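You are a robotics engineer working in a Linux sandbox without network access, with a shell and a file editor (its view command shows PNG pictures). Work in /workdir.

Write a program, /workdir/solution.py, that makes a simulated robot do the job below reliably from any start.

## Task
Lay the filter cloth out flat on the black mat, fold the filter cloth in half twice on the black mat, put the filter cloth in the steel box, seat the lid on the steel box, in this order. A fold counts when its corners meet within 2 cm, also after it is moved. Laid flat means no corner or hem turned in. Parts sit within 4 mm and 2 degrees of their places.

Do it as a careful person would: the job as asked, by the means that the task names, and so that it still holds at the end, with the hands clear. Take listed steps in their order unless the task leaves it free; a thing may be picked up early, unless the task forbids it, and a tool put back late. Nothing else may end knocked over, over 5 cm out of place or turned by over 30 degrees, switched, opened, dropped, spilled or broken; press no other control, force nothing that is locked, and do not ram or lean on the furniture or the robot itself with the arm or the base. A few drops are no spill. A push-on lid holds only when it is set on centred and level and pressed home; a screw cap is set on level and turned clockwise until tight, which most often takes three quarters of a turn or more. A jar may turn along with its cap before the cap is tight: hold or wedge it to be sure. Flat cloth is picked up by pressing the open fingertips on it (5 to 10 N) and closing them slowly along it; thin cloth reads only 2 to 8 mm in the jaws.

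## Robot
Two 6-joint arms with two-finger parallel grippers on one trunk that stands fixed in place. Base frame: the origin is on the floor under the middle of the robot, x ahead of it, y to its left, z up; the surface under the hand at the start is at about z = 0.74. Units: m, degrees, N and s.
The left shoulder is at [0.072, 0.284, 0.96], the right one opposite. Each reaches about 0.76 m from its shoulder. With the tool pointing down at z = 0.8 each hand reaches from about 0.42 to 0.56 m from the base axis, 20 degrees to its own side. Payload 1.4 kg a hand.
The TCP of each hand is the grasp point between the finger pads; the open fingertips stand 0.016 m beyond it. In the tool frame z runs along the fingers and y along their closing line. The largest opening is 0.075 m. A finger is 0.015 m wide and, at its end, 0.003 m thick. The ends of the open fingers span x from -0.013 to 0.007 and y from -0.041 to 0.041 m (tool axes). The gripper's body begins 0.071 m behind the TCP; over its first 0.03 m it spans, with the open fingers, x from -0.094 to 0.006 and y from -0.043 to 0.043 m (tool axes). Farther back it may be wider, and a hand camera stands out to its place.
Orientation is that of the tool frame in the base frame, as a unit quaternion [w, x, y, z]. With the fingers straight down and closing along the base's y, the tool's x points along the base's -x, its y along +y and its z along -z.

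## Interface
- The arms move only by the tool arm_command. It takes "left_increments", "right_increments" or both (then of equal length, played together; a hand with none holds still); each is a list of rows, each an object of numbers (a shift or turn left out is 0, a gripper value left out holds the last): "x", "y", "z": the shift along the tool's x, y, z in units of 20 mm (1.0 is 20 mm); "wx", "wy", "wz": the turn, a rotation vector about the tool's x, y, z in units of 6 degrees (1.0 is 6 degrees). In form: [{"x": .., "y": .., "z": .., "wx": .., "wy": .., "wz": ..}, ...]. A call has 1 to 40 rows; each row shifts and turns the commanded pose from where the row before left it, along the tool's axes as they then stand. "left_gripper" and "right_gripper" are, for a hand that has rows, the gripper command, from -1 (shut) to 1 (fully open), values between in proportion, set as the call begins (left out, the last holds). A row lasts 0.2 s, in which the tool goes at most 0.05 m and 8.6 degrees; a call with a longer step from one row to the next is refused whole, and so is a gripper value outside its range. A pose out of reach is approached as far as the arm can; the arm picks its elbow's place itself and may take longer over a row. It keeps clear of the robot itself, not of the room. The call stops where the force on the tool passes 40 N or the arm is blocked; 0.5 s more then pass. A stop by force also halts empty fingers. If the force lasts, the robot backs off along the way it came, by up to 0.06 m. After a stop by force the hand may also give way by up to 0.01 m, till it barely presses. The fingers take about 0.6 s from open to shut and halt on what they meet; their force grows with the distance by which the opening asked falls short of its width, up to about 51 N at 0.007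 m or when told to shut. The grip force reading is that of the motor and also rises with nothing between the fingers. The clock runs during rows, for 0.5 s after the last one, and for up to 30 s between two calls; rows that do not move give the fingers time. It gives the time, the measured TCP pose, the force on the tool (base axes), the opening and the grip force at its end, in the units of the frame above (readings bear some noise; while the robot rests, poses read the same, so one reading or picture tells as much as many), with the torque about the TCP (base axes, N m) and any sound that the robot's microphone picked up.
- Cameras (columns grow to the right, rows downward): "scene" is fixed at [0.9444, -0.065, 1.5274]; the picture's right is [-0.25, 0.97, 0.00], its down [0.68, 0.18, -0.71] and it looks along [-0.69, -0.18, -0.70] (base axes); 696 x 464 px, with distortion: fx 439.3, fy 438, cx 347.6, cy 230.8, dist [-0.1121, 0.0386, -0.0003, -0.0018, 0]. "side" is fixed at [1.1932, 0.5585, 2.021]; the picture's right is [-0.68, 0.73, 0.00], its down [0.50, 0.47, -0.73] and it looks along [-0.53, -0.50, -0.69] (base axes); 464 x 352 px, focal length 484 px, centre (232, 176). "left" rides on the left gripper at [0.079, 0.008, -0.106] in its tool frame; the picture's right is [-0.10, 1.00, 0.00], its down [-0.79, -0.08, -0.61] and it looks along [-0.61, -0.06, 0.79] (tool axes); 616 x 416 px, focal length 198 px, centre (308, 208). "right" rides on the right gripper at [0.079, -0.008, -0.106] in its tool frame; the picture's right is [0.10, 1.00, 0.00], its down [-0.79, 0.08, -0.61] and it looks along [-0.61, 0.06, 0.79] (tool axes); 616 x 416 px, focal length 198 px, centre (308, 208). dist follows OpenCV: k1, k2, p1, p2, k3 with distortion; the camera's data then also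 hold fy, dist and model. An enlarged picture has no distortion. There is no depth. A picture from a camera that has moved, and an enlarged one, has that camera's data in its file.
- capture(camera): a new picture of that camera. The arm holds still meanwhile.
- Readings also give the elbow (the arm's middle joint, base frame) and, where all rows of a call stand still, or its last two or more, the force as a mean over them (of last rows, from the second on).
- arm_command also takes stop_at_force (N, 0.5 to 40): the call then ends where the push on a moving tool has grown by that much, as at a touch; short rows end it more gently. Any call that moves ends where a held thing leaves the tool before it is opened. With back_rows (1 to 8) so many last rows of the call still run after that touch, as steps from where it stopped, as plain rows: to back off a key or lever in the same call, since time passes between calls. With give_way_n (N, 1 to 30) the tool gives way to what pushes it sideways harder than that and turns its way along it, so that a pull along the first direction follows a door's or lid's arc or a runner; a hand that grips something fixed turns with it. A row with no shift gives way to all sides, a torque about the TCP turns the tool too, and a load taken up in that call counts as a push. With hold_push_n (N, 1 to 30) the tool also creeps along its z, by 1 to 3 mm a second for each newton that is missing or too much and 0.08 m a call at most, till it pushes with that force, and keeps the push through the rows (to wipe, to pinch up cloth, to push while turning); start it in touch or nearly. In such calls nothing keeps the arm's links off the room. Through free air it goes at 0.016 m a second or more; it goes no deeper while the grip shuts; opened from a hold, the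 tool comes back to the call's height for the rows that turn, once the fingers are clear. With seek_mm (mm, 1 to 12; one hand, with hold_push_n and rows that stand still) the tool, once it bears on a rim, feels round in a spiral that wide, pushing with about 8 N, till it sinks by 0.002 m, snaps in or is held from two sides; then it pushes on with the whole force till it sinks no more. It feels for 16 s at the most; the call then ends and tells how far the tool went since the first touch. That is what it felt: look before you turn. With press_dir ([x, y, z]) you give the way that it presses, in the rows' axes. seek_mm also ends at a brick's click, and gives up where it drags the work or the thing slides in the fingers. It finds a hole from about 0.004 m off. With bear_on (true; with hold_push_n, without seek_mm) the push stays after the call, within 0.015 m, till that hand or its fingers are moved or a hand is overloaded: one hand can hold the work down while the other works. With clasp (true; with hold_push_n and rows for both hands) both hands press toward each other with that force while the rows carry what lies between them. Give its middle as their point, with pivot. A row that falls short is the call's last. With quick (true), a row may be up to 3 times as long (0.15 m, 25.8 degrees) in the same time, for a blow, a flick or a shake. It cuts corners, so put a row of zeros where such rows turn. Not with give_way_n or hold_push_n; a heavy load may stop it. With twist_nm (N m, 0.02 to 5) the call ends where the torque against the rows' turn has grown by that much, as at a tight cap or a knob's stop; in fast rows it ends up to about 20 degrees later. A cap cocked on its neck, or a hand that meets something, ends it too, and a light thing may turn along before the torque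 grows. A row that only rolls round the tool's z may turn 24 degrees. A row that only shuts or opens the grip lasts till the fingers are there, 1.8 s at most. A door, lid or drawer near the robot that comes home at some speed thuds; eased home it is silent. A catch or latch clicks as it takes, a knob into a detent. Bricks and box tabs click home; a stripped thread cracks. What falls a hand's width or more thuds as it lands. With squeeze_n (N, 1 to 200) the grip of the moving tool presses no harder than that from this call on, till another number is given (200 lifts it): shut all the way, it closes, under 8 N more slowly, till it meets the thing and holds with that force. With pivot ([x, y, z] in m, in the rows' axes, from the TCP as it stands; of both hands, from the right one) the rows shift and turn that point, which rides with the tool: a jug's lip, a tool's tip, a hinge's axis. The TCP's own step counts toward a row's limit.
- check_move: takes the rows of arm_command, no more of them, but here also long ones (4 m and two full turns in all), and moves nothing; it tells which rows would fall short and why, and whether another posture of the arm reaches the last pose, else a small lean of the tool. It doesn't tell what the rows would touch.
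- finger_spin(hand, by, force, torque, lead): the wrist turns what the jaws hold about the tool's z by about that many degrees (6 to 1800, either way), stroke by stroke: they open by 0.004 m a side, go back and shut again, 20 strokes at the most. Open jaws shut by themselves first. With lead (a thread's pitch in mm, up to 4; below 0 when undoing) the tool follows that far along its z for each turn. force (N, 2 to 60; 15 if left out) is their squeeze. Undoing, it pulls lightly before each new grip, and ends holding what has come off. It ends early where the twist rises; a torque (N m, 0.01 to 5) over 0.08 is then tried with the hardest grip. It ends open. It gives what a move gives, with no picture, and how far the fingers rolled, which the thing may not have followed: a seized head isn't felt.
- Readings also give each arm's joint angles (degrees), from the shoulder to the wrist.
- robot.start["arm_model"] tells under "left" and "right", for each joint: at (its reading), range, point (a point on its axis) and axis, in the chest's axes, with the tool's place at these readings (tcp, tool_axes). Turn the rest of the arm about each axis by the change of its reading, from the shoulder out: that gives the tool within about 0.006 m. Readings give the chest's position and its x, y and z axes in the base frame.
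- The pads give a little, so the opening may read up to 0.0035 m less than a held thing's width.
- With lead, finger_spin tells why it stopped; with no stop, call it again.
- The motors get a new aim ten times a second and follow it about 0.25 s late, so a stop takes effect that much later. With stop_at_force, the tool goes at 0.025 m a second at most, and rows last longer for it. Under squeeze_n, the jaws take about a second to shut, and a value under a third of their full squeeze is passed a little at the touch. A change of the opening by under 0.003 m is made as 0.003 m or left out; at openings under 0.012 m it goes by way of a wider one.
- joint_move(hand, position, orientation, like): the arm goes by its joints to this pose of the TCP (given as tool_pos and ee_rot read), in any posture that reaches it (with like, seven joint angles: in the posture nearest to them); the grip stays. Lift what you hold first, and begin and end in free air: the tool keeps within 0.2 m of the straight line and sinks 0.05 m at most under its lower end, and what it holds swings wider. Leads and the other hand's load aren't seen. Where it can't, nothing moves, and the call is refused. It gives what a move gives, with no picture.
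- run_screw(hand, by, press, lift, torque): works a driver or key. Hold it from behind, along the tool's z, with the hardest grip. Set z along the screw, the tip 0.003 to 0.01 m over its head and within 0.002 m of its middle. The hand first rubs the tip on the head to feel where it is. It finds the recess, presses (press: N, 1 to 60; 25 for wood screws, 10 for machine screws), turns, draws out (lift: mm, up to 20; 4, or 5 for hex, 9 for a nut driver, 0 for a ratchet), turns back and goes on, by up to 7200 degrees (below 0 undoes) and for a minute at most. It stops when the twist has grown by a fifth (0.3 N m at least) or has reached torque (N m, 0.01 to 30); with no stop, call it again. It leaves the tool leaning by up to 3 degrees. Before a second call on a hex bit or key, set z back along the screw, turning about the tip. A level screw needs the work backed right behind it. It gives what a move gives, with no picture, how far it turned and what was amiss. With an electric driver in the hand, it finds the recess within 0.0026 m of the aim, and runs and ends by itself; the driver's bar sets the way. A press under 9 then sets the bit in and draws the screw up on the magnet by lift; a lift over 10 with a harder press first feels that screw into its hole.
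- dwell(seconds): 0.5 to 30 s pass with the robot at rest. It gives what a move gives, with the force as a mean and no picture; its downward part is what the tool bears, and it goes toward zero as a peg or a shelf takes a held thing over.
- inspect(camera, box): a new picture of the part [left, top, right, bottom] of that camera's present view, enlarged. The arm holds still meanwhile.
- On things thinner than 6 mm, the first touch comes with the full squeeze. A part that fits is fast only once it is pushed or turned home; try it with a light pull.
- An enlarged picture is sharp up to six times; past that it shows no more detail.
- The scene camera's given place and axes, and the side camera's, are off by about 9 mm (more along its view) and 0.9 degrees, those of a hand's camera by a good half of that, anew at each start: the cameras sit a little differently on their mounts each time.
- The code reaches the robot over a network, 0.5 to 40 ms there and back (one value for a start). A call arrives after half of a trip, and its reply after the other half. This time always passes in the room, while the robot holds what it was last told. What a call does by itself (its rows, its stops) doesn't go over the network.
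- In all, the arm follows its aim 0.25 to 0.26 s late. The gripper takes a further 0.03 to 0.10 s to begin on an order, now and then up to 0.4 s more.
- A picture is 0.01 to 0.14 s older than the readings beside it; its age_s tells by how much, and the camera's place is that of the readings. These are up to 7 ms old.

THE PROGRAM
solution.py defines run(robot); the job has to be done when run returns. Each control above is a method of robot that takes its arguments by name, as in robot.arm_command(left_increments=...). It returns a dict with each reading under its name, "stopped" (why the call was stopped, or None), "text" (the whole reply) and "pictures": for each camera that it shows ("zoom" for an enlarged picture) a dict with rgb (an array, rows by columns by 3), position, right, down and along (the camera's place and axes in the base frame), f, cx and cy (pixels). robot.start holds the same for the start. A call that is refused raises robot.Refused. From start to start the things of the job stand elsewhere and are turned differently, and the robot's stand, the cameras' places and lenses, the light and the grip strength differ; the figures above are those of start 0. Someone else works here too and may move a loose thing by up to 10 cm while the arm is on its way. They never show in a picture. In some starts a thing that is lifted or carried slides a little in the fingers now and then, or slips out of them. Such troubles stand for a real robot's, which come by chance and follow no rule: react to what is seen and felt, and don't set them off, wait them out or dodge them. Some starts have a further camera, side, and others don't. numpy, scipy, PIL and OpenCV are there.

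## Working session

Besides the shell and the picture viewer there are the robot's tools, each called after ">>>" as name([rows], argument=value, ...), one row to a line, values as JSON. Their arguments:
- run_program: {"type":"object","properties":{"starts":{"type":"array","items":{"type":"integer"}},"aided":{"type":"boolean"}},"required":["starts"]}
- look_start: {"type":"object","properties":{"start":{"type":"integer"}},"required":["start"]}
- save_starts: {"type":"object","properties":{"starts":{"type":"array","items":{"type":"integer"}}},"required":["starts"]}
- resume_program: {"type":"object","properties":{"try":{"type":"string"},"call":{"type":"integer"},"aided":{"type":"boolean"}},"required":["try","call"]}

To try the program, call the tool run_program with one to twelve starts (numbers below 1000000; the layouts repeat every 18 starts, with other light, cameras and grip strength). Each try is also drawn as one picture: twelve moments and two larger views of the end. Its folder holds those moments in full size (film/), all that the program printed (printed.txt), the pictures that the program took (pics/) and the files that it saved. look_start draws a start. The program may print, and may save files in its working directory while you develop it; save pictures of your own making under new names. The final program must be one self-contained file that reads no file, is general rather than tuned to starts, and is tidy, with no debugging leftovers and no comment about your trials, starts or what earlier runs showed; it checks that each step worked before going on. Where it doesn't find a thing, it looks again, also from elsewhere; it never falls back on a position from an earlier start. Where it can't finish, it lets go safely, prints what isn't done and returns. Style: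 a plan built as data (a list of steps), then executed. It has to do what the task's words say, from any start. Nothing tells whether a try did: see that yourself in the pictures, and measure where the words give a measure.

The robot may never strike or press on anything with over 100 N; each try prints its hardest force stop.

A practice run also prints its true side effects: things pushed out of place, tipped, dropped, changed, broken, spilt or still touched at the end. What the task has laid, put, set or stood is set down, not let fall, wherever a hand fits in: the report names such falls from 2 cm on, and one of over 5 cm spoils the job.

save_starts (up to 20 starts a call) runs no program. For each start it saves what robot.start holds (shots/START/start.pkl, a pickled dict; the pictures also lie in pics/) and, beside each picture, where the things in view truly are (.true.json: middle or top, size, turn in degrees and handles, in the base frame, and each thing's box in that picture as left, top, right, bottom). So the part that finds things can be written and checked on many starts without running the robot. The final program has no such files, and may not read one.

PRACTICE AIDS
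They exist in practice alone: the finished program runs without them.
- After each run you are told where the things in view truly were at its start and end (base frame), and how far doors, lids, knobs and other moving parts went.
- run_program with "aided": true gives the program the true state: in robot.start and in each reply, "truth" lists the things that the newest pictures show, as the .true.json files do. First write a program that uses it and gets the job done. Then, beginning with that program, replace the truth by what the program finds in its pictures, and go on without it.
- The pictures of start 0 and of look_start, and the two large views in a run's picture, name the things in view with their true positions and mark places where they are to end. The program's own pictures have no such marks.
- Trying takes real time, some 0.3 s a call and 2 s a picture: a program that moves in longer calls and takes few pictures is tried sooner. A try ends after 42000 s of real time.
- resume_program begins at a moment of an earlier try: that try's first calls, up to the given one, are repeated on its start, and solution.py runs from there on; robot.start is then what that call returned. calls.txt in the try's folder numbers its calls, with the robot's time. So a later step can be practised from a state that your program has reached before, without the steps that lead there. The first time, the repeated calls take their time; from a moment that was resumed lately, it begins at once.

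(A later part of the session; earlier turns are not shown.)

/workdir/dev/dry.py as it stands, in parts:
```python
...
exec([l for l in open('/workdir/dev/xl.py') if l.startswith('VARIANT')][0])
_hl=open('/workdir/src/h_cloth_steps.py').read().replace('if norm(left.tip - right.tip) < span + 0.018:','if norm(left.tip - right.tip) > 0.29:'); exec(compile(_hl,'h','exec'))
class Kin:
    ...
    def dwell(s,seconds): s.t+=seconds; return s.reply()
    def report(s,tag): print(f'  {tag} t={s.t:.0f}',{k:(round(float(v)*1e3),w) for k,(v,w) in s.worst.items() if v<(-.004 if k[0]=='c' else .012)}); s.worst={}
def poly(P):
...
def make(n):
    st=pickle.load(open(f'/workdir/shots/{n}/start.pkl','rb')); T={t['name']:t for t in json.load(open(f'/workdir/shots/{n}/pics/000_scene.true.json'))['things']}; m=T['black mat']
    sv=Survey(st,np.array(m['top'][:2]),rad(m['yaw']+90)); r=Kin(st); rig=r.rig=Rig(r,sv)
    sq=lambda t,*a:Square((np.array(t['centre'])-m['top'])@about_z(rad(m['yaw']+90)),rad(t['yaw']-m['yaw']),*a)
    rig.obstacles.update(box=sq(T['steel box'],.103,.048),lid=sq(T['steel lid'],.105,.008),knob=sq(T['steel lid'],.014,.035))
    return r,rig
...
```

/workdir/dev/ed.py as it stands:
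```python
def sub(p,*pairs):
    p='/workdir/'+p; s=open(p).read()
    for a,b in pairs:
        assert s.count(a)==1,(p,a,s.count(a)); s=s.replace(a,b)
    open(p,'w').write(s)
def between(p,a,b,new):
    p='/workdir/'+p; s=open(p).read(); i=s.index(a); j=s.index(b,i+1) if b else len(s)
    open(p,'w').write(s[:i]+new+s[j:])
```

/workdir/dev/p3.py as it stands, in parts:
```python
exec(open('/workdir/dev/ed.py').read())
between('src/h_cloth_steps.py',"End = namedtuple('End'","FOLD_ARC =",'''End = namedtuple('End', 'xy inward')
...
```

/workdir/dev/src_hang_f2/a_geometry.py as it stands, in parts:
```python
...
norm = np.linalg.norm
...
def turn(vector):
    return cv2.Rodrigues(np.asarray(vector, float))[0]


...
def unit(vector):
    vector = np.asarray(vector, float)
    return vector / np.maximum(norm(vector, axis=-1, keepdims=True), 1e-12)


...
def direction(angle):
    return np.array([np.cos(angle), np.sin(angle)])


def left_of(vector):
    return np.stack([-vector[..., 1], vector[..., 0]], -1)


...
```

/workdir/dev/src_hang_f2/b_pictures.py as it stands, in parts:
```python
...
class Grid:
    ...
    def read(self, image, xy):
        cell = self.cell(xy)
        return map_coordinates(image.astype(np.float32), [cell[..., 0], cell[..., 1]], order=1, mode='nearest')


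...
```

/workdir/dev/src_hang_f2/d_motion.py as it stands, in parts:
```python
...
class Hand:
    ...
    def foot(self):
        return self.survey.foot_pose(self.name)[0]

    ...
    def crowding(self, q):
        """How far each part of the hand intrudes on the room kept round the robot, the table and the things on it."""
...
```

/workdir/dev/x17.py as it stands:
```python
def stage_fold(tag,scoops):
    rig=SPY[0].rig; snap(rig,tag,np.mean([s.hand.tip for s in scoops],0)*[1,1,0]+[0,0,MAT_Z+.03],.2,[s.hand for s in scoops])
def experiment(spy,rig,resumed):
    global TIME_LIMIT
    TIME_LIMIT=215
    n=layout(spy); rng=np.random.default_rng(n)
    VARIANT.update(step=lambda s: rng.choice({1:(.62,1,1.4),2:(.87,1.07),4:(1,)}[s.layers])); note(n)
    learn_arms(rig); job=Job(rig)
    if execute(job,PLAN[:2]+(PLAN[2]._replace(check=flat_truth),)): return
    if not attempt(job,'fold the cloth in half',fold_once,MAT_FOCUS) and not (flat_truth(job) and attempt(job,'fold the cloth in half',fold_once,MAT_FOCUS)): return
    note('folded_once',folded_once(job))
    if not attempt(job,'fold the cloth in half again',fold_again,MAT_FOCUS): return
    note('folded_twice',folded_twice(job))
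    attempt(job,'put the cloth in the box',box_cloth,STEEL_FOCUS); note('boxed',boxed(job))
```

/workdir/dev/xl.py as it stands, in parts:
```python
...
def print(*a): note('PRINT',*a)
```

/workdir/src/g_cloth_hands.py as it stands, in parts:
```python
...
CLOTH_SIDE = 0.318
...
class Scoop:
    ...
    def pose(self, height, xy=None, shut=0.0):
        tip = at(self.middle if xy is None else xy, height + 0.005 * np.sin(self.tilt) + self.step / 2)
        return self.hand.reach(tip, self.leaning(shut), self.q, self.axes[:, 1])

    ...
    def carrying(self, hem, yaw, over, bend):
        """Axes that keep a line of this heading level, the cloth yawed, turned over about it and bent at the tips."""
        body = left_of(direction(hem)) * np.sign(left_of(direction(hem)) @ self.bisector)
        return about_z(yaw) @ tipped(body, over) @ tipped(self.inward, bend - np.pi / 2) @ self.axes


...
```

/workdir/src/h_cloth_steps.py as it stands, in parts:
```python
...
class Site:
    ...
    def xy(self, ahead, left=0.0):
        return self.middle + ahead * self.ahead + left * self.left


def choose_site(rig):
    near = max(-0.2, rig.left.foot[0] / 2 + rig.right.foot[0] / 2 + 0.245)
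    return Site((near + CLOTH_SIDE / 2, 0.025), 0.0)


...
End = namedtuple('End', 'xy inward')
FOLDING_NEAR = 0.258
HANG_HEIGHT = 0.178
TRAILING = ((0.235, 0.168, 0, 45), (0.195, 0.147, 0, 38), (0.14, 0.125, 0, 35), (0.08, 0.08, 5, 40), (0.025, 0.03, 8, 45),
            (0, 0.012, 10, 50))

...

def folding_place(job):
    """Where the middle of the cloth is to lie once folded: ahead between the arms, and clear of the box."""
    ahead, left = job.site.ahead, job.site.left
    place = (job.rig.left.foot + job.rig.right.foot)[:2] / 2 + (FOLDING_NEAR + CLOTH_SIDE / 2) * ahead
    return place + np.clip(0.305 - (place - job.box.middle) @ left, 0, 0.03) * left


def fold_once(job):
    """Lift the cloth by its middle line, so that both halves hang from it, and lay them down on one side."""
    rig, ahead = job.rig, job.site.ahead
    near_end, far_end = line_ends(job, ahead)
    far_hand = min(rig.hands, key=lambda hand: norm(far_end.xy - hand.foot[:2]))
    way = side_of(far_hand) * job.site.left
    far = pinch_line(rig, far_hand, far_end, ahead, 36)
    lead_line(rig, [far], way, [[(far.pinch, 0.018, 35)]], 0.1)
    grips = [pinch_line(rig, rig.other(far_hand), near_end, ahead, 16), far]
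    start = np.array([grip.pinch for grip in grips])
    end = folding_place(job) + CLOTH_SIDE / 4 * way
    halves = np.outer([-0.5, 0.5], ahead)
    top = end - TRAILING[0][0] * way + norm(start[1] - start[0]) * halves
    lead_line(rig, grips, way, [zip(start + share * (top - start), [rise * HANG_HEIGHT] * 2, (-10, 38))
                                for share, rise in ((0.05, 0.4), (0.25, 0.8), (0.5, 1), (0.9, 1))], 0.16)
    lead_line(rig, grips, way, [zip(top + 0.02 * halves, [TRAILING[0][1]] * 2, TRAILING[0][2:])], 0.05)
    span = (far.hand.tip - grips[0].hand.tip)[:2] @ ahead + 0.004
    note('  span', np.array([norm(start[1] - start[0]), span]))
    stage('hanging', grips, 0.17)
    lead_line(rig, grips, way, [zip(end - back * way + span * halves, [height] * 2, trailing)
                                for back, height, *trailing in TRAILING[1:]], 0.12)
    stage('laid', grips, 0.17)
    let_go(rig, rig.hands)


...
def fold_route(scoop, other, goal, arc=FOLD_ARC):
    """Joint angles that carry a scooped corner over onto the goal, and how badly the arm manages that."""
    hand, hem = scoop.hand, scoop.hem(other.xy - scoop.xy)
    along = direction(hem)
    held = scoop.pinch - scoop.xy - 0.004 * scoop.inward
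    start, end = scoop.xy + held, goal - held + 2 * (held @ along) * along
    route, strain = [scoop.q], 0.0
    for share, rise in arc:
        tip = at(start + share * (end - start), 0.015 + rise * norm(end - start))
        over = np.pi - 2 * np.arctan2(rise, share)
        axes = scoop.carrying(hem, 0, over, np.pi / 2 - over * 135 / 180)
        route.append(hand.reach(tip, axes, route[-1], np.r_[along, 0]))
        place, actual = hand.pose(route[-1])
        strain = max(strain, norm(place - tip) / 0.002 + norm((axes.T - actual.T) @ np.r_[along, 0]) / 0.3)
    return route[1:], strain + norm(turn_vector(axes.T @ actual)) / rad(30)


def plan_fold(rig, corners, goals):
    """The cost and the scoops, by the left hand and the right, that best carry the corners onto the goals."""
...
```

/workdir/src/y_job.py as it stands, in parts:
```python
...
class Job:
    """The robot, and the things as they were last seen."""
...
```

```bash
cd /workdir && cat > dev/an49.py <<'EOF'
import sys; sys.argv=['x']; __name__='m'
exec(open('/workdir/dev/dry.py').read())
for n in (1,5,8):
  r,rig=make(n); L,R=rig.hands; cy=-(L.foot[1]+R.foot[1])/2; fx=L.foot[0]-.06
  for yc in (0,.018):
    a=direction(0); l=left_of(a); c=np.array([fx+.318+.162,yc-cy])
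    far=[End(c+.162*a+s*.081*l,unit(-a-s*l)) for s in(1,-1)]; near=[c-.162*a+s*.081*l for s in(1,-1)]
    cost,S=plan_fold(rig,far,near)
    Q=[fold_route(s,t,g) for s,t,g in zip(S,S[::-1],near)]
    print(n,yc,'cost',round(cost,1))
    for s,q in zip(S,Q):
        print(f'   tilt {np.degrees(s.tilt):.0f} swing {np.degrees(s.style[0]):.0f} face {np.degrees(s.facing):.0f} strain {q[1]:.1f} z0',s.axes[:,2].round(2))
        if s.hand is R:
          for k in q[0][1::2]: print('       ',np.degrees(k).round(),'z',s.hand.pose(k)[1][:,2].round(2),'y',s.hand.pose(k)[1][:,1].round(2),'crowd',s.hand.crowding(k).argmax(),round(s.hand.crowding(k).max()*1e3,1))
EOF
python3 dev/an49.py
```

```text
1 0 cost 3.1
   tilt 34 swing 0 face -45 strain 0.1 z0 [ 0.4  -0.4  -0.83]
   tilt 34 swing 0 face 45 strain 0.1 z0 [ 0.4   0.4  -0.83]
        [ 14.  47. 101. -31.  38.  21.] z [ 0.52  0.77 -0.37] y [-0.84  0.54 -0.05] crowd 0 0.0
        [ 11.  36. 127. -55.  66.  39.] z [ 0.21  0.97 -0.13] y [-0.91  0.15 -0.38] crowd 0 0.0
        [ 15.  28. 135. -12.  65. 105.] z [-0.04  0.93 -0.37] y [-0.68 -0.3  -0.67] crowd 0 0.0
        [ 24.  30. 149. -30.  47. 111.] z [ 0.02  0.81 -0.59] y [-0.5  -0.5  -0.71] crowd 0 0.0
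1 0.018 cost 3.6
   tilt 40 swing -15 face -60 strain 0.0 z0 [ 0.32 -0.56 -0.77]
   tilt 36 swing 0 face 45 strain 0.1 z0 [ 0.42  0.42 -0.81]
        [ 16.  49. 101. -35.  37.  19.] z [ 0.53  0.78 -0.33] y [-0.84  0.54 -0.05] crowd 0 0.0
        [ 13.  39. 126. -62.  65.  35.] z [ 0.2   0.98 -0.1 ] y [-0.91  0.15 -0.38] crowd 0 0.0
        [ 18.  30. 134. -17.  66. 101.] z [-0.06  0.94 -0.35] y [-0.68 -0.3  -0.67] crowd 0 0.0
        [ 27.  31. 146. -30.  47. 109.] z [-0.01  0.82 -0.57] y [-0.5  -0.5  -0.71] crowd 0 0.0
5 0 cost 2.9
   tilt 34 swing 0 face -45 strain 0.1 z0 [ 0.4  -0.4  -0.83]
   tilt 34 swing 0 face 45 strain 0.1 z0 [ 0.4   0.4  -0.83]
        [ 14.  47. 101. -30.  38.  21.] z [ 0.52  0.77 -0.37] y [-0.84  0.54 -0.05] crowd 0 0.0
        [ 11.  36. 127. -54.  66.  39.] z [ 0.21  0.97 -0.13] y [-0.91  0.15 -0.38] crowd 0 0.0
        [ 15.  28. 135. -12.  65. 105.] z [-0.04  0.93 -0.37] y [-0.68 -0.3  -0.67] crowd 0 0.0
        [ 24.  30. 149. -30.  47. 111.] z [ 0.02  0.81 -0.59] y [-0.5  -0.5  -0.71] crowd 0 0.0
5 0.018 cost 3.6
   tilt 40 swing -15 face -60 strain 0.0 z0 [ 0.32 -0.56 -0.77]
   tilt 36 swing 0 face 45 strain 0.1 z0 [ 0.42  0.42 -0.81]
        [ 16.  48. 101. -35.  37.  19.] z [ 0.53  0.78 -0.33] y [-0.84  0.54 -0.05] crowd 0 0.0
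        [ 13.  39. 126. -61.  65.  35.] z [ 0.2   0.98 -0.1 ] y [-0.91  0.15 -0.38] crowd 0 0.0
        [ 18.  30. 134. -16.  66. 101.] z [-0.06  0.94 -0.35] y [-0.68 -0.3  -0.67] crowd 0 0.0
        [ 27.  31. 146. -30.  47. 109.] z [-0.01  0.82 -0.57] y [-0.5  -0.5  -0.71] crowd 0 0.0
8 0 cost 7.3
   tilt 34 swing 0 face -45 strain 0.1 z0 [ 0.4  -0.4  -0.83]
   tilt 40 swing 15 face 60 strain 3.5 z0 [ 0.32  0.56 -0.77]
        [ 14.  47.  95. -16.  43.  36.] z [ 0.41  0.8  -0.44] y [-0.91  0.38 -0.15] crowd 0 0.0
        [ 13.  29. 125. -32.  59.  54.] z [ 0.23  0.93 -0.28] y [-0.91  0.1  -0.41] crowd 0 0.0
        [ 18.  24. 142. -27.  56.  88.] z [ 0.09  0.9  -0.43] y [-0.75 -0.22 -0.63] crowd 34 0.0
        [ 28.  25. 140. -15.  36.  57.] z [ 0.08  0.71 -0.7 ] y [-0.99 -0.04 -0.16] crowd 34 5.2
8 0.018 cost 5.7
   tilt 40 swing -15 face -60 strain 0.0 z0 [ 0.32 -0.56 -0.77]
   tilt 42 swing 15 face 60 strain 1.3 z0 [ 0.33  0.58 -0.74]
        [ 16.  49.  95. -20.  43.  33.] z [ 0.41  0.82 -0.4 ] y [-0.91  0.38 -0.15] crowd 0 0.0
        [ 15.  31. 125. -37.  58.  50.] z [ 0.22  0.94 -0.25] y [-0.91  0.1  -0.41] crowd 0 0.0
        [ 23.  23. 138. -20.  50.  86.] z [ 0.08  0.87 -0.5 ] y [-0.77 -0.27 -0.58] crowd 34 0.0
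        [ 34.  27. 148. -31.  32. 102.] z [ 0.12  0.71 -0.69] y [-0.51 -0.55 -0.66] crowd 34 0.0
```

```bash
cd /workdir && nproc && cat > dev/an49.py <<'EOF'
import sys; A=sys.argv[1:]; sys.argv=['x']; __name__='m'
exec(open('/workdir/dev/dry.py').read())
for n in map(int,A):
  r,rig=make(n); L,R=rig.hands; cy=-(L.foot[1]+R.foot[1])/2; fx=L.foot[0]-.06
  for xn in (.285,.30,.318):
   row=[]
   for yc in (0,.015,.03,.045):
    a=direction(0); l=left_of(a); c=np.array([fx+xn+.162,yc-cy])
    far=[End(c+.162*a+s*.081*l,unit(-a-s*l)) for s in(1,-1)]; near=[c-.162*a+s*.081*l for s in(1,-1)]
    cost,S=plan_fold(rig,far,near)
    if not S: row.append('none'); continue
    Q=[fold_route(s,t,g) for s,t,g in zip(S,S[::-1],near)]
    row.append(f'{cost:4.1f} t{np.degrees(S[0].tilt):.0f},{np.degrees(S[1].tilt):.0f} s{Q[0][1]:.1f},{Q[1][1]:.1f}')
   print(n,xn,' | '.join(row))
EOF
for n in 5 7 8 9; do python3 dev/an49.py $n > /tmp/o$n & done; wait; cat /tmp/o5 /tmp/o7 /tmp/o8 /tmp/o9
```

```text
2
5 0.285  1.9 t26,26 s0.2,0.2 |  2.0 t26,28 s0.2,0.1 |  2.0 t24,30 s0.3,0.1 |  2.0 t24,30 s0.3,0.1
5 0.3  2.0 t30,30 s0.0,0.0 |  2.1 t30,32 s0.0,0.0 |  2.0 t28,32 s0.0,0.0 |  2.8 t32,34 s0.0,0.1
5 0.318  2.9 t34,34 s0.1,0.1 |  3.0 t34,36 s0.2,0.1 |  3.4 t38,36 s0.0,0.1 |  3.6 t38,38 s0.0,0.1
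7 0.285  5.0 t26,24 s0.2,1.0 |  5.2 t26,26 s0.2,2.0 |  6.2 t24,30 s0.3,0.4 |  2.0 t24,30 s0.3,0.1
7 0.3  6.2 t30,36 s0.0,3.3 |  4.0 t30,36 s0.0,0.9 |  5.0 t28,38 s0.0,0.9 |  2.8 t32,34 s0.0,0.1
7 0.318  7.2 t34,40 s0.1,3.6 |  5.4 t34,42 s0.2,1.4 | 10.9 t38,36 s0.0,1.8 |  3.6 t38,38 s0.0,0.1
8 0.285  5.3 t26,30 s0.2,0.8 |  3.6 t26,28 s0.2,0.6 |  4.7 t24,30 s0.3,0.5 |  2.0 t24,30 s0.3,0.1
8 0.3  6.2 t30,36 s0.0,3.3 |  4.2 t30,36 s0.0,0.9 |  4.2 t28,32 s0.0,1.3 |  2.8 t32,34 s0.0,0.2
8 0.318  7.3 t34,40 s0.1,3.5 |  5.1 t34,42 s0.2,4.8 |  6.8 t38,36 s0.0,0.8 |  3.6 t38,38 s0.0,0.1
9 0.285  4.6 t26,26 s0.2,2.9 |  5.8 t26,28 s0.2,0.6 |  6.1 t24,30 s0.3,0.5 |  2.0 t24,30 s0.3,0.1
9 0.3  7.8 t30,28 s0.0,1.3 |  7.8 t30,28 s0.0,5.6 |  6.6 t28,32 s0.0,0.6 |  2.8 t32,34 s0.0,0.1
9 0.318  9.3 t34,32 s0.1,5.4 |  9.1 t34,32 s0.2,6.2 |  6.9 t38,36 s0.0,0.8 |  3.6 t38,38 s0.0,0.1
```

```bash
cd /workdir && python3 - <<'EOF'
exec(open('/workdir/dev/ed.py').read())
between('src/h_cloth_steps.py','def folding_place(job):','def fold_once(job):','''def folding_place(job):
    """Where the middle of the cloth is to lie once folded: ahead between the arms, and clear of the box."""
    site, between = job.site, (job.rig.left.foot + job.rig.right.foot)[:2] / 2
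    clear = np.clip(0.333 - (between - job.box.middle) @ site.left, 0, 0.05)
    return site.xy(-0.003, (between - site.middle) @ site.left + clear)


''')
sub('src/h_cloth_steps.py',('FOLDING_NEAR = 0.258\n',''),
('''    far_hand = min(rig.hands, key=lambda hand: norm(far_end.xy - hand.foot[:2]))
''','''    place = folding_place(job)
    far_hand = min(rig.hands, key=lambda hand: norm(far_end.xy - hand.foot[:2]) + 2 * norm(place - hand.foot[:2]))
'''),('    end = folding_place(job) + CLOTH_SIDE / 4 * way\n','    end = place + CLOTH_SIDE / 4 * way\n'),
('near = max(-0.2, rig','near = max(-0.205, rig'),('near_end, ahead, 16)','near_end, ahead, 6)'),
('''((0.235, 0.168, 0, 45), (0.195, 0.147, 0, 38), (0.14, 0.125, 0, 35), (0.08, 0.08, 5, 40), (0.025, 0.03, 8, 45),
            (0, 0.012, 10, 50))''','''((0.235, 0.168, -5, 45), (0.195, 0.147, -5, 40), (0.14, 0.125, -5, 40), (0.08, 0.08, -5, 45),
            (0.025, 0.03, 0, 48), (0, 0.012, 0, 50))'''),('(far.pinch, 0.018, 35)','(far.pinch, 0.018, 40)'),('(-10, 38))','(-12, 42))'))
EOF
sed -i "s/if v<(-.004 if k\[0\]=='c' else .012)/if v<(-.004 if k[0]=='c' else .03 if k=='arms' else .012)/" dev/dry.py
python3 dev/dry.py 1 2 5 7 > /tmp/a & python3 dev/dry.py 8 9 14 17 > /tmp/b; wait; cat /tmp/a /tmp/b
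```

```text
1 [0.034 0.025]
  start t=3 {}
  fold1 t=59 {}
    fold plan 2.000000000000156 [-0.128  0.151] [-0.128 -0.011]
  fold2 t=90 {}
  box t=120 {'box': (9, 'grip/box_cloth [0, 20] [-31.  29. 117.  31.   9.  32.]')}
  cpu 10
2 [-0.046  0.025]
  start t=3 {}
  fold1 t=59 {}
    fold plan 4.640000000000153 [-0.208  0.151] [-0.208 -0.011]
  fold2 t=90 {}
  box t=120 {'box': (8, 'box_cloth/go [0, 20] [-26.  40.  97.  34.  11.  25.]')}
  cpu 12
5 [-0.016  0.025]
  start t=4 {}
  fold1 t=63 {}
    fold plan 2.000000000000126 [-0.178  0.101] [-0.178 -0.061]
  fold2 t=94 {'crowdr': (-4, 'fold_again/go 34 [ 14.  24. 131.  -7.  58.  83.]'), 'box': (9, 'fold_again/go [21, 18] [ 14.  24. 131.  -7.  58.  83.]')}
  box t=124 {'box': (9, 'box_cloth/go [0, 20] [-20.  32. 111.  32.   8.  21.]')}
  cpu 10
7 [0.034 0.025]
  start t=3 {}
  fold1 t=59 {'arms': (28, 'grip/let_go [ 56.  65.  51.  61.  -5. -56.]')}
    fold plan 2.7822222222224005 [-0.128  0.097] [-0.128 -0.065]
  fold2 t=93 {'crowdr': (-13, 'fold_again/go 34 [ 16.  43. 130. -71.  61.  21.]'), 'box': (0, 'fold_again/go [21, 18] [ 16.  43. 130. -71.  61.  21.]')}
  box t=126 {'box': (8, 'box_cloth/go [0, 20] [-17.  16. 138.  13.  11.  15.]')}
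  cpu 12
8 [-0.016  0.025]
  start t=3 {}
  fold1 t=59 {'arms': (28, 'grip/let_go [ 56.  65.  51.  61.  -5. -56.]')}
    fold plan 2.7822222222223916 [-0.178  0.097] [-0.178 -0.065]
  fold2 t=90 {'box': (9, 'let_go/fold_again [21, 18] [ 29.  29. 145. -26.  42. 110.]')}
  box t=120 {'box': (8, 'box_cloth/go [0, 20] [-14.  23. 126.  16.  10.  12.]')}
  cpu 12
9 [-0.046  0.025]
  start t=3 {}
  fold1 t=63 {'arms': (26, 'grip/let_go [ 55.  70.  42.  65.  -5. -54.]')}
    fold plan 3.7422222222224217 [-0.208  0.097] [-0.208 -0.065]
  fold2 t=95 {'box': (9, 'let_go/fold_again [21, 18] [ 28.  31. 143. -28.  42. 111.]')}
  box t=129 {'box': (8, 'box_cloth/go [0, 20] [-13.  28. 120.  13.  10.  10.]')}
  cpu 11
14 [0.034 0.025]
  start t=3 {}
  fold1 t=59 {}
    fold plan 2.0000000000002043 [-0.128  0.151] [-0.128 -0.011]
  fold2 t=90 {}
  box t=120 {'box': (9, 'grip/box_cloth [0, 20] [-31.  29. 117.  31.   9.  32.]')}
  cpu 9
17 [-0.016  0.025]
  start t=3 {}
  fold1 t=59 {'arms': (28, 'lead_line/fold_once [ 56.  65.  51.  61.  -5. -56.]')}
    fold plan 2.7822222222224635 [-0.178  0.097] [-0.178 -0.065]
  fold2 t=90 {'box': (10, 'let_go/fold_again [21, 18] [ 30.  30. 149. -37.  40. 109.]')}
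  box t=124 {'box': (8, 'box_cloth/go [0, 20] [-14.  24. 126.  16.  10.  12.]')}
  cpu 12
```

```bash
cd /workdir && python3 - <<'EOF'
exec(open('/workdir/dev/ed.py').read())
sub('src/h_cloth_steps.py',('''        axes = scoop.carrying(hem, 0, over, np.pi / 2 - over * 135 / 180)
''','''        relief = turn([0, scoop.tilt * (0.35 * np.sin(over) + 0.3 * over / np.pi), 0])
        axes = scoop.carrying(hem, 0, over, np.pi / 2 - over * 135 / 180) @ relief
'''))
EOF
cat > dev/an50.py <<'EOF'
import sys; A=sys.argv[1:]; sys.argv=['x']; __name__='m'
exec(open('/workdir/dev/dry.py').read())
for n in map(int,A):
    r,rig=make(n); L,R=rig.hands; job=Job(rig); job.box=rig.obstacles['box']; c=folding_place(job); a=direction(0); l=left_of(a)
    far=[End(c+.162*a+s*.081*l,unit(-a-s*l)) for s in(1,-1)]; near=[c-.162*a+s*.081*l for s in(1,-1)]
    cost,S=plan_fold(rig,far,near)
    Q=[fold_route(s,t,g) for s,t,g in zip(S,S[::-1],near)]
    print(n,'cost',round(cost,1))
    for s,q in zip(S,Q):
        print(f'   tilt {np.degrees(s.tilt):.0f} swing {np.degrees(s.style[0]):.0f} face {np.degrees(s.facing):.0f} strain {q[1]:.1f} z0',s.axes[:,2].round(2),np.degrees(s.q).round())
        if s.hand is R:
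          for k in q[0]: print('       ',np.degrees(k).round(),'z',s.hand.pose(k)[1][:,2].round(2),'y',s.hand.pose(k)[1][:,1].round(2),'crowd',s.hand.crowding(k).argmax(),round(s.hand.crowding(k).max()*1e3,1))
EOF
python3 dev/an50.py 7 9 2
```

```text
7 cost 2.1
   tilt 26 swing 0 face -45 strain 0.1 z0 [ 0.31 -0.31 -0.9 ] [-15.  79.  29.  51. -16. -26.]
   tilt 34 swing 0 face 45 strain 0.0 z0 [ 0.4   0.4  -0.83] [23. 77. 36. 36. 16. 16.]
        [23. 55. 79. -0. 21. 19.] z [ 0.48  0.59 -0.64] y [-0.78  0.63 -0.  ] crowd 0 0.0
        [23. 45. 92. -9. 26. 23.] z [ 0.47  0.68 -0.56] y [-0.84  0.54 -0.05] crowd 0 0.0
        [ 23.  33. 111. -21.  36.  34.] z [ 0.4   0.8  -0.44] y [-0.92  0.34 -0.21] crowd 0 0.0
        [ 24.  24. 126. -27.  42.  47.] z [ 0.3   0.86 -0.4 ] y [-0.91  0.15 -0.38] crowd 0 0.0
        [ 27.  20. 137. -31.  44.  65.] z [ 0.2   0.88 -0.42] y [-0.83 -0.08 -0.56] crowd 0 0.0
        [ 31.  21. 144. -33.  40.  82.] z [ 0.14  0.84 -0.51] y [-0.68 -0.3  -0.67] crowd 0 0.0
        [ 39.  26. 150. -41.  31.  91.] z [ 0.15  0.78 -0.61] y [-0.54 -0.45 -0.71] crowd 0 0.0
        [ 42.  30. 153. -46.  26.  92.] z [ 0.17  0.74 -0.65] y [-0.5  -0.5  -0.71] crowd 0 0.0
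9 cost 2.7
   tilt 32 swing 0 face -45 strain 0.0 z0 [ 0.37 -0.37 -0.85] [-14.  77.  35.  42. -19. -25.]
   tilt 38 swing 0 face 45 strain 0.0 z0 [ 0.44  0.44 -0.79] [22. 79. 33. 34. 17. 16.]
        [22. 58. 75. -2. 23. 19.] z [ 0.5   0.62 -0.6 ] y [-0.78  0.63 -0.  ] crowd 0 0.0
        [ 21.  49.  88. -10.  28.  23.] z [ 0.49  0.7  -0.52] y [-0.84  0.54 -0.05] crowd 0 0.0
        [ 21.  36. 107. -22.  38.  34.] z [ 0.4   0.82 -0.41] y [-0.92  0.34 -0.21] crowd 0 0.0
        [ 22.  28. 121. -28.  45.  47.] z [ 0.3   0.88 -0.37] y [-0.91  0.15 -0.38] crowd 0 0.0
        [ 24.  24. 132. -29.  48.  66.] z [ 0.19  0.9  -0.4 ] y [-0.83 -0.08 -0.56] crowd 0 0.0
        [ 28.  25. 139. -30.  45.  85.] z [ 0.11  0.86 -0.49] y [-0.68 -0.3  -0.67] crowd 0 0.0
        [ 34.  28. 145. -36.  36.  95.] z [ 0.12  0.8  -0.59] y [-0.54 -0.45 -0.71] crowd 0 0.0
        [ 38.  31. 148. -41.  32.  96.] z [ 0.13  0.76 -0.63] y [-0.5  -0.5  -0.71] crowd 0 0.0
2 cost 2.6
   tilt 34 swing 0 face -45 strain 0.0 z0 [ 0.4  -0.4  -0.83] [-18.  79.  30.  41. -18. -21.]
   tilt 34 swing 0 face 45 strain 0.0 z0 [ 0.4   0.4  -0.83] [18. 79. 30. 41. 18. 21.]
        [18. 55. 77.  3. 25. 23.] z [ 0.48  0.59 -0.64] y [-0.78  0.63 -0.  ] crowd 0 0.0
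        [17. 46. 90. -5. 31. 27.] z [ 0.47  0.68 -0.56] y [-0.84  0.54 -0.05] crowd 0 0.0
        [ 16.  33. 110. -17.  42.  39.] z [ 0.4   0.8  -0.44] y [-0.92  0.34 -0.21] crowd 0 0.0
        [ 16.  24. 124. -21.  48.  54.] z [ 0.3   0.86 -0.4 ] y [-0.91  0.15 -0.38] crowd 0 0.0
        [ 18.  20. 135. -22.  51.  73.] z [ 0.2   0.88 -0.42] y [-0.83 -0.08 -0.56] crowd 0 0.0
        [ 22.  20. 143. -24.  47.  92.] z [ 0.14  0.84 -0.51] y [-0.68 -0.3  -0.67] crowd 0 0.0
        [ 28.  25. 151. -35.  38. 101.] z [ 0.15  0.78 -0.61] y [-0.54 -0.45 -0.71] crowd 0 0.0
        [ 31.  28. 154. -41.  33. 102.] z [ 0.17  0.74 -0.65] y [-0.5  -0.5  -0.71] crowd 0 0.0
```

```bash
cd /workdir && (python3 dev/dry.py 1 2 4 5 7 8 > /tmp/a & python3 dev/dry.py 10 12 13 14 15 9 > /tmp/b; wait); cat /tmp/a /tmp/b | grep -v -e start -e cpu | cut -c1-200; python3 dev/build.py dev/x17.py
```

```text
1 [0.034 0.025]
  fold1 t=59 {}
    fold plan 2.00000000000019 [-0.128  0.151] [-0.128 -0.011]
  fold2 t=89 {}
  box t=120 {'box': (9, 'grip/box_cloth [0, 20] [-31.  29. 117.  31.   9.  32.]')}
2 [-0.046  0.025]
  fold1 t=59 {}
    fold plan 2.880000000000206 [-0.208  0.151] [-0.208 -0.011]
  fold2 t=89 {}
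  box t=119 {'box': (8, 'box_cloth/go [0, 20] [-26.  40.  97.  34.  11.  25.]')}
4 [-0.046  0.025]
  fold1 t=59 {}
    fold plan 2.880000000000157 [-0.208  0.151] [-0.208 -0.011]
  fold2 t=89 {}
  box t=119 {'box': (8, 'box_cloth/go [0, 20] [-26.  40.  97.  34.  11.  25.]')}
5 [-0.016  0.025]
  fold1 t=63 {}
    fold plan 2.000000000000154 [-0.178  0.101] [-0.178 -0.061]
  fold2 t=93 {}
  box t=123 {'box': (9, 'box_cloth/go [0, 20] [-20.  32. 111.  32.   8.  21.]')}
7 [0.034 0.025]
  fold1 t=59 {'arms': (28, 'grip/let_go [ 56.  65.  51.  61.  -5. -56.]')}
    fold plan 2.1591202934172995 [-0.128  0.097] [-0.128 -0.065]
  fold2 t=89 {}
  box t=123 {'box': (8, 'box_cloth/go [0, 20] [-17.  16. 138.  13.  11.  15.]')}
8 [-0.016  0.025]
  fold1 t=59 {'arms': (28, 'grip/let_go [ 56.  65.  51.  61.  -5. -56.]')}
    fold plan 2.1608886926657958 [-0.178  0.097] [-0.178 -0.065]
  fold2 t=89 {}
  box t=119 {'box': (8, 'box_cloth/go [0, 20] [-14.  23. 126.  16.  10.  12.]')}
10 [0.034 0.025]
  fold1 t=59 {'arms': (28, 'grip/let_go [ 56.  66.  50.  61.  -5. -56.]')}
    fold plan 2.159190100091633 [-0.128  0.097] [-0.128 -0.065]
  fold2 t=90 {}
  box t=123 {'box': (8, 'box_cloth/go [0, 20] [-17.  16. 138.  13.  11.  15.]')}
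12 [-0.016  0.025]
  fold1 t=63 {}
    fold plan 2.0000000000002043 [-0.178  0.101] [-0.178 -0.061]
  fold2 t=93 {}
  box t=123 {'box': (9, 'box_cloth/go [0, 20] [-20.  32. 111.  32.   8.  21.]')}
13 [-0.016  0.025]
  fold1 t=62 {}
    fold plan 2.0000000000001776 [-0.178  0.101] [-0.178 -0.061]
  fold2 t=93 {}
  box t=123 {'box': (9, 'box_cloth/go [0, 20] [-20.  32. 111.  32.   8.  21.]')}
14 [0.034 0.025]
  fold1 t=59 {}
    fold plan 2.000000000000222 [-0.128  0.151] [-0.128 -0.011]
  fold2 t=89 {}
  box t=120 {'box': (9, 'grip/box_cloth [0, 20] [-31.  29. 117.  31.   9.  32.]')}
15 [-0.016  0.025]
  fold1 t=59 {}
    fold plan 2.000000000000168 [-0.178  0.151] [-0.178 -0.011]
  fold2 t=89 {}
  box t=119 {'box': (9, 'grip/box_cloth [0, 20] [-27.  36. 104.  36.   8.  28.]')}
9 [-0.046  0.025]
  fold1 t=63 {'arms': (26, 'grip/let_go [ 55.  70.  42.  65.  -5. -54.]')}
    fold plan 2.742222222222415 [-0.208  0.097] [-0.208 -0.065]
  fold2 t=94 {'box': (11, 'fold_again/go [21, 18] [ 20.  42.  99. -13.  35.  28.]')}
  box t=127 {'box': (8, 'box_cloth/go [0, 20] [-13.  28. 120.  13.  10.  10.]')}
```

>>> run_program(starts=[1,2,4,5,7,8,10,12,13,14,15,17], aided=true)

```text
start 1: the program ran to its end; ended at 259 s after 212 calls; force stops 0; side effects: none; picture: runs/026_start1/film.png
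truly, at the start (base frame, m): filter cloth middle [0.336, 0.196, 0.759], its own corners [[0.384, 0.274, 0.742], [0.355, 0.116, 0.743], [0.354, 0.059, 0.743], [0.232, 0.208, 0.741]], 28% lying open; black mat top [0.43, -0.07, 0.742], turned -90.0 degrees; cloth box top [0.33, -0.387, 0.744], turned -90.0 degrees; steel lid middle [0.659, -0.388, 0.757], turned -176.0 degrees; steel box middle [0.33, -0.387, 0.765], turned -90.0 degrees
truly, at the end (base frame, m): filter cloth middle [0.33, -0.396, 0.75], its own corners [[0.39, -0.315, 0.745], [0.393, -0.323, 0.745], [0.4, -0.296, 0.745], [0.407, -0.331, 0.751]], 28% lying open; black mat top [0.43, -0.07, 0.742], turned -90.0 degrees; cloth box top [0.33, -0.387, 0.744], turned -90.0 degrees; steel lid middle [0.659, -0.388, 0.757], turned -176.0 degrees; steel box middle [0.33, -0.387, 0.765], turned -90.0 degrees

start 2: the program ran to its end; ended at 261 s after 214 calls; force stops 0; side effects: none; picture: runs/026_start2/film.png
truly, at the start (base frame, m): filter cloth middle [0.433, 0.255, 0.755], its own corners [[0.466, 0.332, 0.743], [0.505, 0.214, 0.741], [0.466, 0.142, 0.741], [0.308, 0.277, 0.741]], 27% lying open; black mat top [0.53, -0.07, 0.742], turned -90.0 degrees; cloth box top [0.43, -0.387, 0.744], turned -90.0 degrees; steel lid middle [0.683, -0.403, 0.757], turned -106.0 degrees; steel box middle [0.43, -0.387, 0.765], turned -90.0 degrees
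truly, at the end (base frame, m): filter cloth middle [0.409, -0.407, 0.752], its own corners [[0.47, -0.29, 0.752], [0.388, -0.486, 0.754], [0.477, -0.327, 0.745], [0.499, -0.35, 0.745]], 27% lying open; black mat top [0.53, -0.07, 0.742], turned -90.0 degrees; cloth box top [0.43, -0.387, 0.744], turned -90.0 degrees; steel lid middle [0.683, -0.403, 0.757], turned -106.0 degrees; steel box middle [0.43, -0.387, 0.765], turned -90.0 degrees

start 4: the program ran to its end; ended at 258 s after 220 calls; force stops 0; side effects: none; picture: runs/026_start4/film.png
truly, at the start (base frame, m): filter cloth middle [0.426, 0.224, 0.759], its own corners [[0.469, 0.3, 0.742], [0.477, 0.153, 0.749], [0.457, 0.109, 0.743], [0.357, 0.251, 0.741]], 27% lying open; black mat top [0.53, -0.07, 0.742], turned -90.0 degrees; cloth box top [0.43, -0.387, 0.744], turned -90.0 degrees; steel lid middle [0.706, -0.343, 0.758], turned 3.0 degrees; steel box middle [0.43, -0.387, 0.765], turned -90.0 degrees
truly, at the end (base frame, m): filter cloth middle [0.411, -0.405, 0.751], its own corners [[0.522, -0.374, 0.745], [0.457, -0.306, 0.747], [0.507, -0.364, 0.745], [0.473, -0.303, 0.745]], 27% lying open; black mat top [0.53, -0.07, 0.742], turned -90.0 degrees; cloth box top [0.43, -0.387, 0.744], turned -90.0 degrees; steel lid middle [0.706, -0.343, 0.758], turned 3.0 degrees; steel box middle [0.43, -0.387, 0.765], turned -90.0 degrees

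start 5: the program ran to its end; ended at 257 s after 221 calls; force stops 0; side effects: none; picture: runs/026_start5/film.png
truly, at the start (base frame, m): filter cloth middle [0.428, 0.245, 0.755], its own corners [[0.451, 0.319, 0.742], [0.494, 0.209, 0.741], [0.464, 0.128, 0.743], [0.287, 0.281, 0.741]], 29% lying open; black mat top [0.48, -0.02, 0.742], turned -90.0 degrees; cloth box top [0.38, -0.337, 0.744], turned -90.0 degrees; steel lid middle [0.647, -0.348, 0.757], turned 171.0 degrees; steel box middle [0.38, -0.337, 0.765], turned -90.0 degrees
truly, at the end (base frame, m): filter cloth middle [0.372, -0.359, 0.75], its own corners [[0.315, -0.264, 0.749], [0.291, -0.31, 0.758], [0.4, -0.415, 0.762], [0.324, -0.254, 0.745]], 29% lying open; black mat top [0.48, -0.02, 0.742], turned -90.0 degrees; cloth box top [0.38, -0.337, 0.744], turned -90.0 degrees; steel lid middle [0.647, -0.348, 0.757], turned 171.0 degrees; steel box middle [0.38, -0.337, 0.765], turned -90.0 degrees

start 7: the program ran to its end; ended at 290 s after 233 calls; force stops 0; side effects: none; picture: runs/026_start7/film.png
truly, at the start (base frame, m): filter cloth middle [0.343, 0.367, 0.756], its own corners [[0.364, 0.458, 0.742], [0.421, 0.341, 0.741], [0.404, 0.249, 0.741], [0.205, 0.378, 0.741]], 30% lying open; black mat top [0.43, 0.03, 0.742], turned -90.0 degrees; cloth box top [0.33, -0.287, 0.744], turned -90.0 degrees; steel lid middle [0.623, -0.29, 0.757], turned -103.0 degrees; steel box middle [0.33, -0.287, 0.765], turned -90.0 degrees
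truly, at the end (base frame, m): filter cloth middle [0.318, -0.296, 0.749], its own corners [[0.231, -0.264, 0.771], [0.252, -0.21, 0.745], [0.238, -0.215, 0.752], [0.231, -0.236, 0.754]], 27% lying open; black mat top [0.43, 0.03, 0.742], turned -90.0 degrees; cloth box top [0.33, -0.287, 0.744], turned -90.0 degrees; steel lid middle [0.623, -0.29, 0.757], turned -103.0 degrees; steel box middle [0.33, -0.287, 0.765], turned -90.0 degrees

start 8: the program ran to its end; ended at 226 s after 165 calls; force stops 0; side effects: none; picture: runs/026_start8/film.png
truly, at the start (base frame, m): filter cloth middle [0.433, 0.312, 0.757], its own corners [[0.473, 0.395, 0.742], [0.509, 0.26, 0.744], [0.479, 0.2, 0.743], [0.339, 0.329, 0.741]], 28% lying open; black mat top [0.48, 0.03, 0.742], turned -90.0 degrees; cloth box top [0.38, -0.287, 0.744], turned -90.0 degrees; steel lid middle [0.678, -0.251, 0.758], turned -132.0 degrees; steel box middle [0.38, -0.287, 0.765], turned -90.0 degrees
truly, at the end (base frame, m): filter cloth middle [0.422, 0.121, 0.754], its own corners [[0.527, -0.053, 0.743], [0.437, 0.066, 0.754], [0.337, 0.169, 0.754], [0.479, 0.143, 0.76]], 34% lying open; black mat top [0.48, 0.03, 0.742], turned -90.0 degrees; cloth box top [0.38, -0.287, 0.744], turned -90.0 degrees; steel lid middle [0.678, -0.251, 0.758], turned -132.0 degrees; steel box middle [0.38, -0.287, 0.765], turned -90.0 degrees

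start 10: the program ran to its end; ended at 256 s after 200 calls; force stops 0; side effects: none; picture: runs/026_start10/film.png
truly, at the start (base frame, m): filter cloth middle [0.313, 0.327, 0.757], its own corners [[0.341, 0.419, 0.743], [0.386, 0.278, 0.741], [0.375, 0.209, 0.743], [0.198, 0.303, 0.741]], 27% lying open; black mat top [0.43, 0.03, 0.742], turned -90.0 degrees; cloth box top [0.33, -0.287, 0.744], turned -90.0 degrees; steel lid middle [0.639, -0.254, 0.758], turned 104.0 degrees; steel box middle [0.33, -0.287, 0.765], turned -90.0 degrees
truly, at the end (base frame, m): filter cloth middle [0.429, 0.032, 0.747], its own corners [[0.285, -0.03, 0.752], [0.514, -0.071, 0.748], [0.513, -0.079, 0.745], [0.279, -0.026, 0.749]], 45% lying open; black mat top [0.43, 0.03, 0.742], turned -90.0 degrees; cloth box top [0.33, -0.287, 0.744], turned -90.0 degrees; steel lid middle [0.639, -0.254, 0.758], turned 104.0 degrees; steel box middle [0.33, -0.287, 0.765], turned -90.0 degrees

start 12: the program ran to its end; ended at 260 s after 218 calls; force stops 0; side effects: none; picture: runs/026_start12/film.png
truly, at the start (base frame, m): filter cloth middle [0.421, 0.213, 0.758], its own corners [[0.411, 0.322, 0.744], [0.511, 0.198, 0.753], [0.506, 0.154, 0.751], [0.361, 0.16, 0.743]], 28% lying open; black mat top [0.48, -0.02, 0.742], turned -90.0 degrees; cloth box top [0.38, -0.337, 0.744], turned -90.0 degrees; steel lid middle [0.667, -0.355, 0.757], turned -13.0 degrees; steel box middle [0.38, -0.337, 0.765], turned -90.0 degrees
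truly, at the end (base frame, m): filter cloth middle [0.381, -0.341, 0.748], its own corners [[0.299, -0.294, 0.752], [0.314, -0.255, 0.753], [0.308, -0.249, 0.76], [0.311, -0.265, 0.753]], 28% lying open; black mat top [0.48, -0.02, 0.742], turned -90.0 degrees; cloth box top [0.38, -0.337, 0.744], turned -90.0 degrees; steel lid middle [0.667, -0.355, 0.757], turned -13.0 degrees; steel box middle [0.38, -0.337, 0.765], turned -90.0 degrees

start 13: the program ran to its end; ended at 289 s after 247 calls; force stops 0; side effects: none; picture: runs/026_start13/film.png
truly, at the start (base frame, m): filter cloth middle [0.429, 0.252, 0.758], its own corners [[0.464, 0.34, 0.743], [0.502, 0.197, 0.741], [0.467, 0.133, 0.743], [0.354, 0.272, 0.741]], 25% lying open; black mat top [0.48, -0.02, 0.742], turned -90.0 degrees; cloth box top [0.38, -0.337, 0.744], turned -90.0 degrees; steel lid middle [0.643, -0.302, 0.758], turned -8.0 degrees; steel box middle [0.38, -0.337, 0.765], turned -90.0 degrees
truly, at the end (base frame, m): filter cloth middle [0.378, -0.353, 0.749], its own corners [[0.452, -0.277, 0.745], [0.441, -0.264, 0.745], [0.465, -0.298, 0.75], [0.442, -0.29, 0.758]], 27% lying open; black mat top [0.48, -0.02, 0.742], turned -90.0 degrees; cloth box top [0.38, -0.337, 0.744], turned -90.0 degrees; steel lid middle [0.643, -0.302, 0.758], turned -8.0 degrees; steel box middle [0.38, -0.337, 0.765], turned -90.0 degrees

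start 14: the program ran to its end; ended at 312 s after 242 calls; force stops 1, the hardest at 40 N; side effects: none; picture: runs/026_start14/film.png
truly, at the start (base frame, m): filter cloth middle [0.302, 0.295, 0.757], its own corners [[0.348, 0.389, 0.743], [0.377, 0.239, 0.759], [0.358, 0.192, 0.741], [0.203, 0.298, 0.741]], 29% lying open; black mat top [0.43, -0.07, 0.742], turned -90.0 degrees; cloth box top [0.33, -0.387, 0.744], turned -90.0 degrees; steel lid middle [0.608, -0.395, 0.757], turned 176.0 degrees; steel box middle [0.33, -0.387, 0.765], turned -90.0 degrees
truly, at the end (base frame, m): filter cloth middle [0.365, -0.014, 0.75], its own corners [[0.302, 0.069, 0.743], [0.307, 0.072, 0.743], [0.282, 0.071, 0.743], [0.314, 0.047, 0.748]], 24% lying open; black mat top [0.43, -0.07, 0.742], turned -90.0 degrees; cloth box top [0.33, -0.387, 0.744], turned -90.0 degrees; steel lid middle [0.608, -0.395, 0.757], turned 176.0 degrees; steel box middle [0.33, -0.387, 0.765], turned -90.0 degrees

start 15: the program ran to its end; ended at 362 s after 292 calls; force stops 0; side effects: none; picture: runs/026_start15/film.png
truly, at the start (base frame, m): filter cloth middle [0.392, 0.264, 0.757], its own corners [[0.423, 0.333, 0.742], [0.46, 0.213, 0.741], [0.408, 0.143, 0.741], [0.335, 0.298, 0.741]], 22% lying open; black mat top [0.48, -0.07, 0.742], turned -90.0 degrees; cloth box top [0.38, -0.387, 0.744], turned -90.0 degrees; steel lid middle [0.644, -0.39, 0.757], turned 85.0 degrees; steel box middle [0.38, -0.387, 0.765], turned -90.0 degrees
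truly, at the end (base frame, m): filter cloth middle [0.368, -0.419, 0.753], its own corners [[0.431, -0.307, 0.745], [0.336, -0.476, 0.788], [0.429, -0.329, 0.745], [0.452, -0.374, 0.753]], 26% lying open; black mat top [0.48, -0.07, 0.742], turned -90.0 degrees; cloth box top [0.38, -0.387, 0.744], turned -90.0 degrees; steel lid middle [0.644, -0.39, 0.757], turned 85.0 degrees; steel box middle [0.38, -0.387, 0.765], turned -90.0 degrees

start 17: the program ran to its end; ended at 237 s after 181 calls; force stops 1, the hardest at 40 N; side effects: none; picture: runs/026_start17/film.png
truly, at the start (base frame, m): filter cloth middle [0.399, 0.304, 0.757], its own corners [[0.391, 0.382, 0.743], [0.477, 0.292, 0.741], [0.479, 0.201, 0.743], [0.255, 0.291, 0.741]], 29% lying open; black mat top [0.48, 0.03, 0.742], turned -90.0 degrees; cloth box top [0.38, -0.287, 0.744], turned -90.0 degrees; steel lid middle [0.642, -0.254, 0.758], turned -76.0 degrees; steel box middle [0.38, -0.287, 0.765], turned -90.0 degrees
truly, at the end (base frame, m): filter cloth middle [0.46, 0.054, 0.744], its own corners [[0.622, -0.092, 0.746], [0.308, -0.106, 0.752], [0.296, 0.215, 0.743], [0.603, 0.197, 0.752]], 96% lying open; black mat top [0.48, 0.03, 0.742], turned -90.0 degrees; cloth box top [0.38, -0.287, 0.744], turned -90.0 degrees; steel lid middle [0.642, -0.254, 0.758], turned -76.0 degrees; steel box middle [0.38, -0.287, 0.765], turned -90.0 degrees
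```

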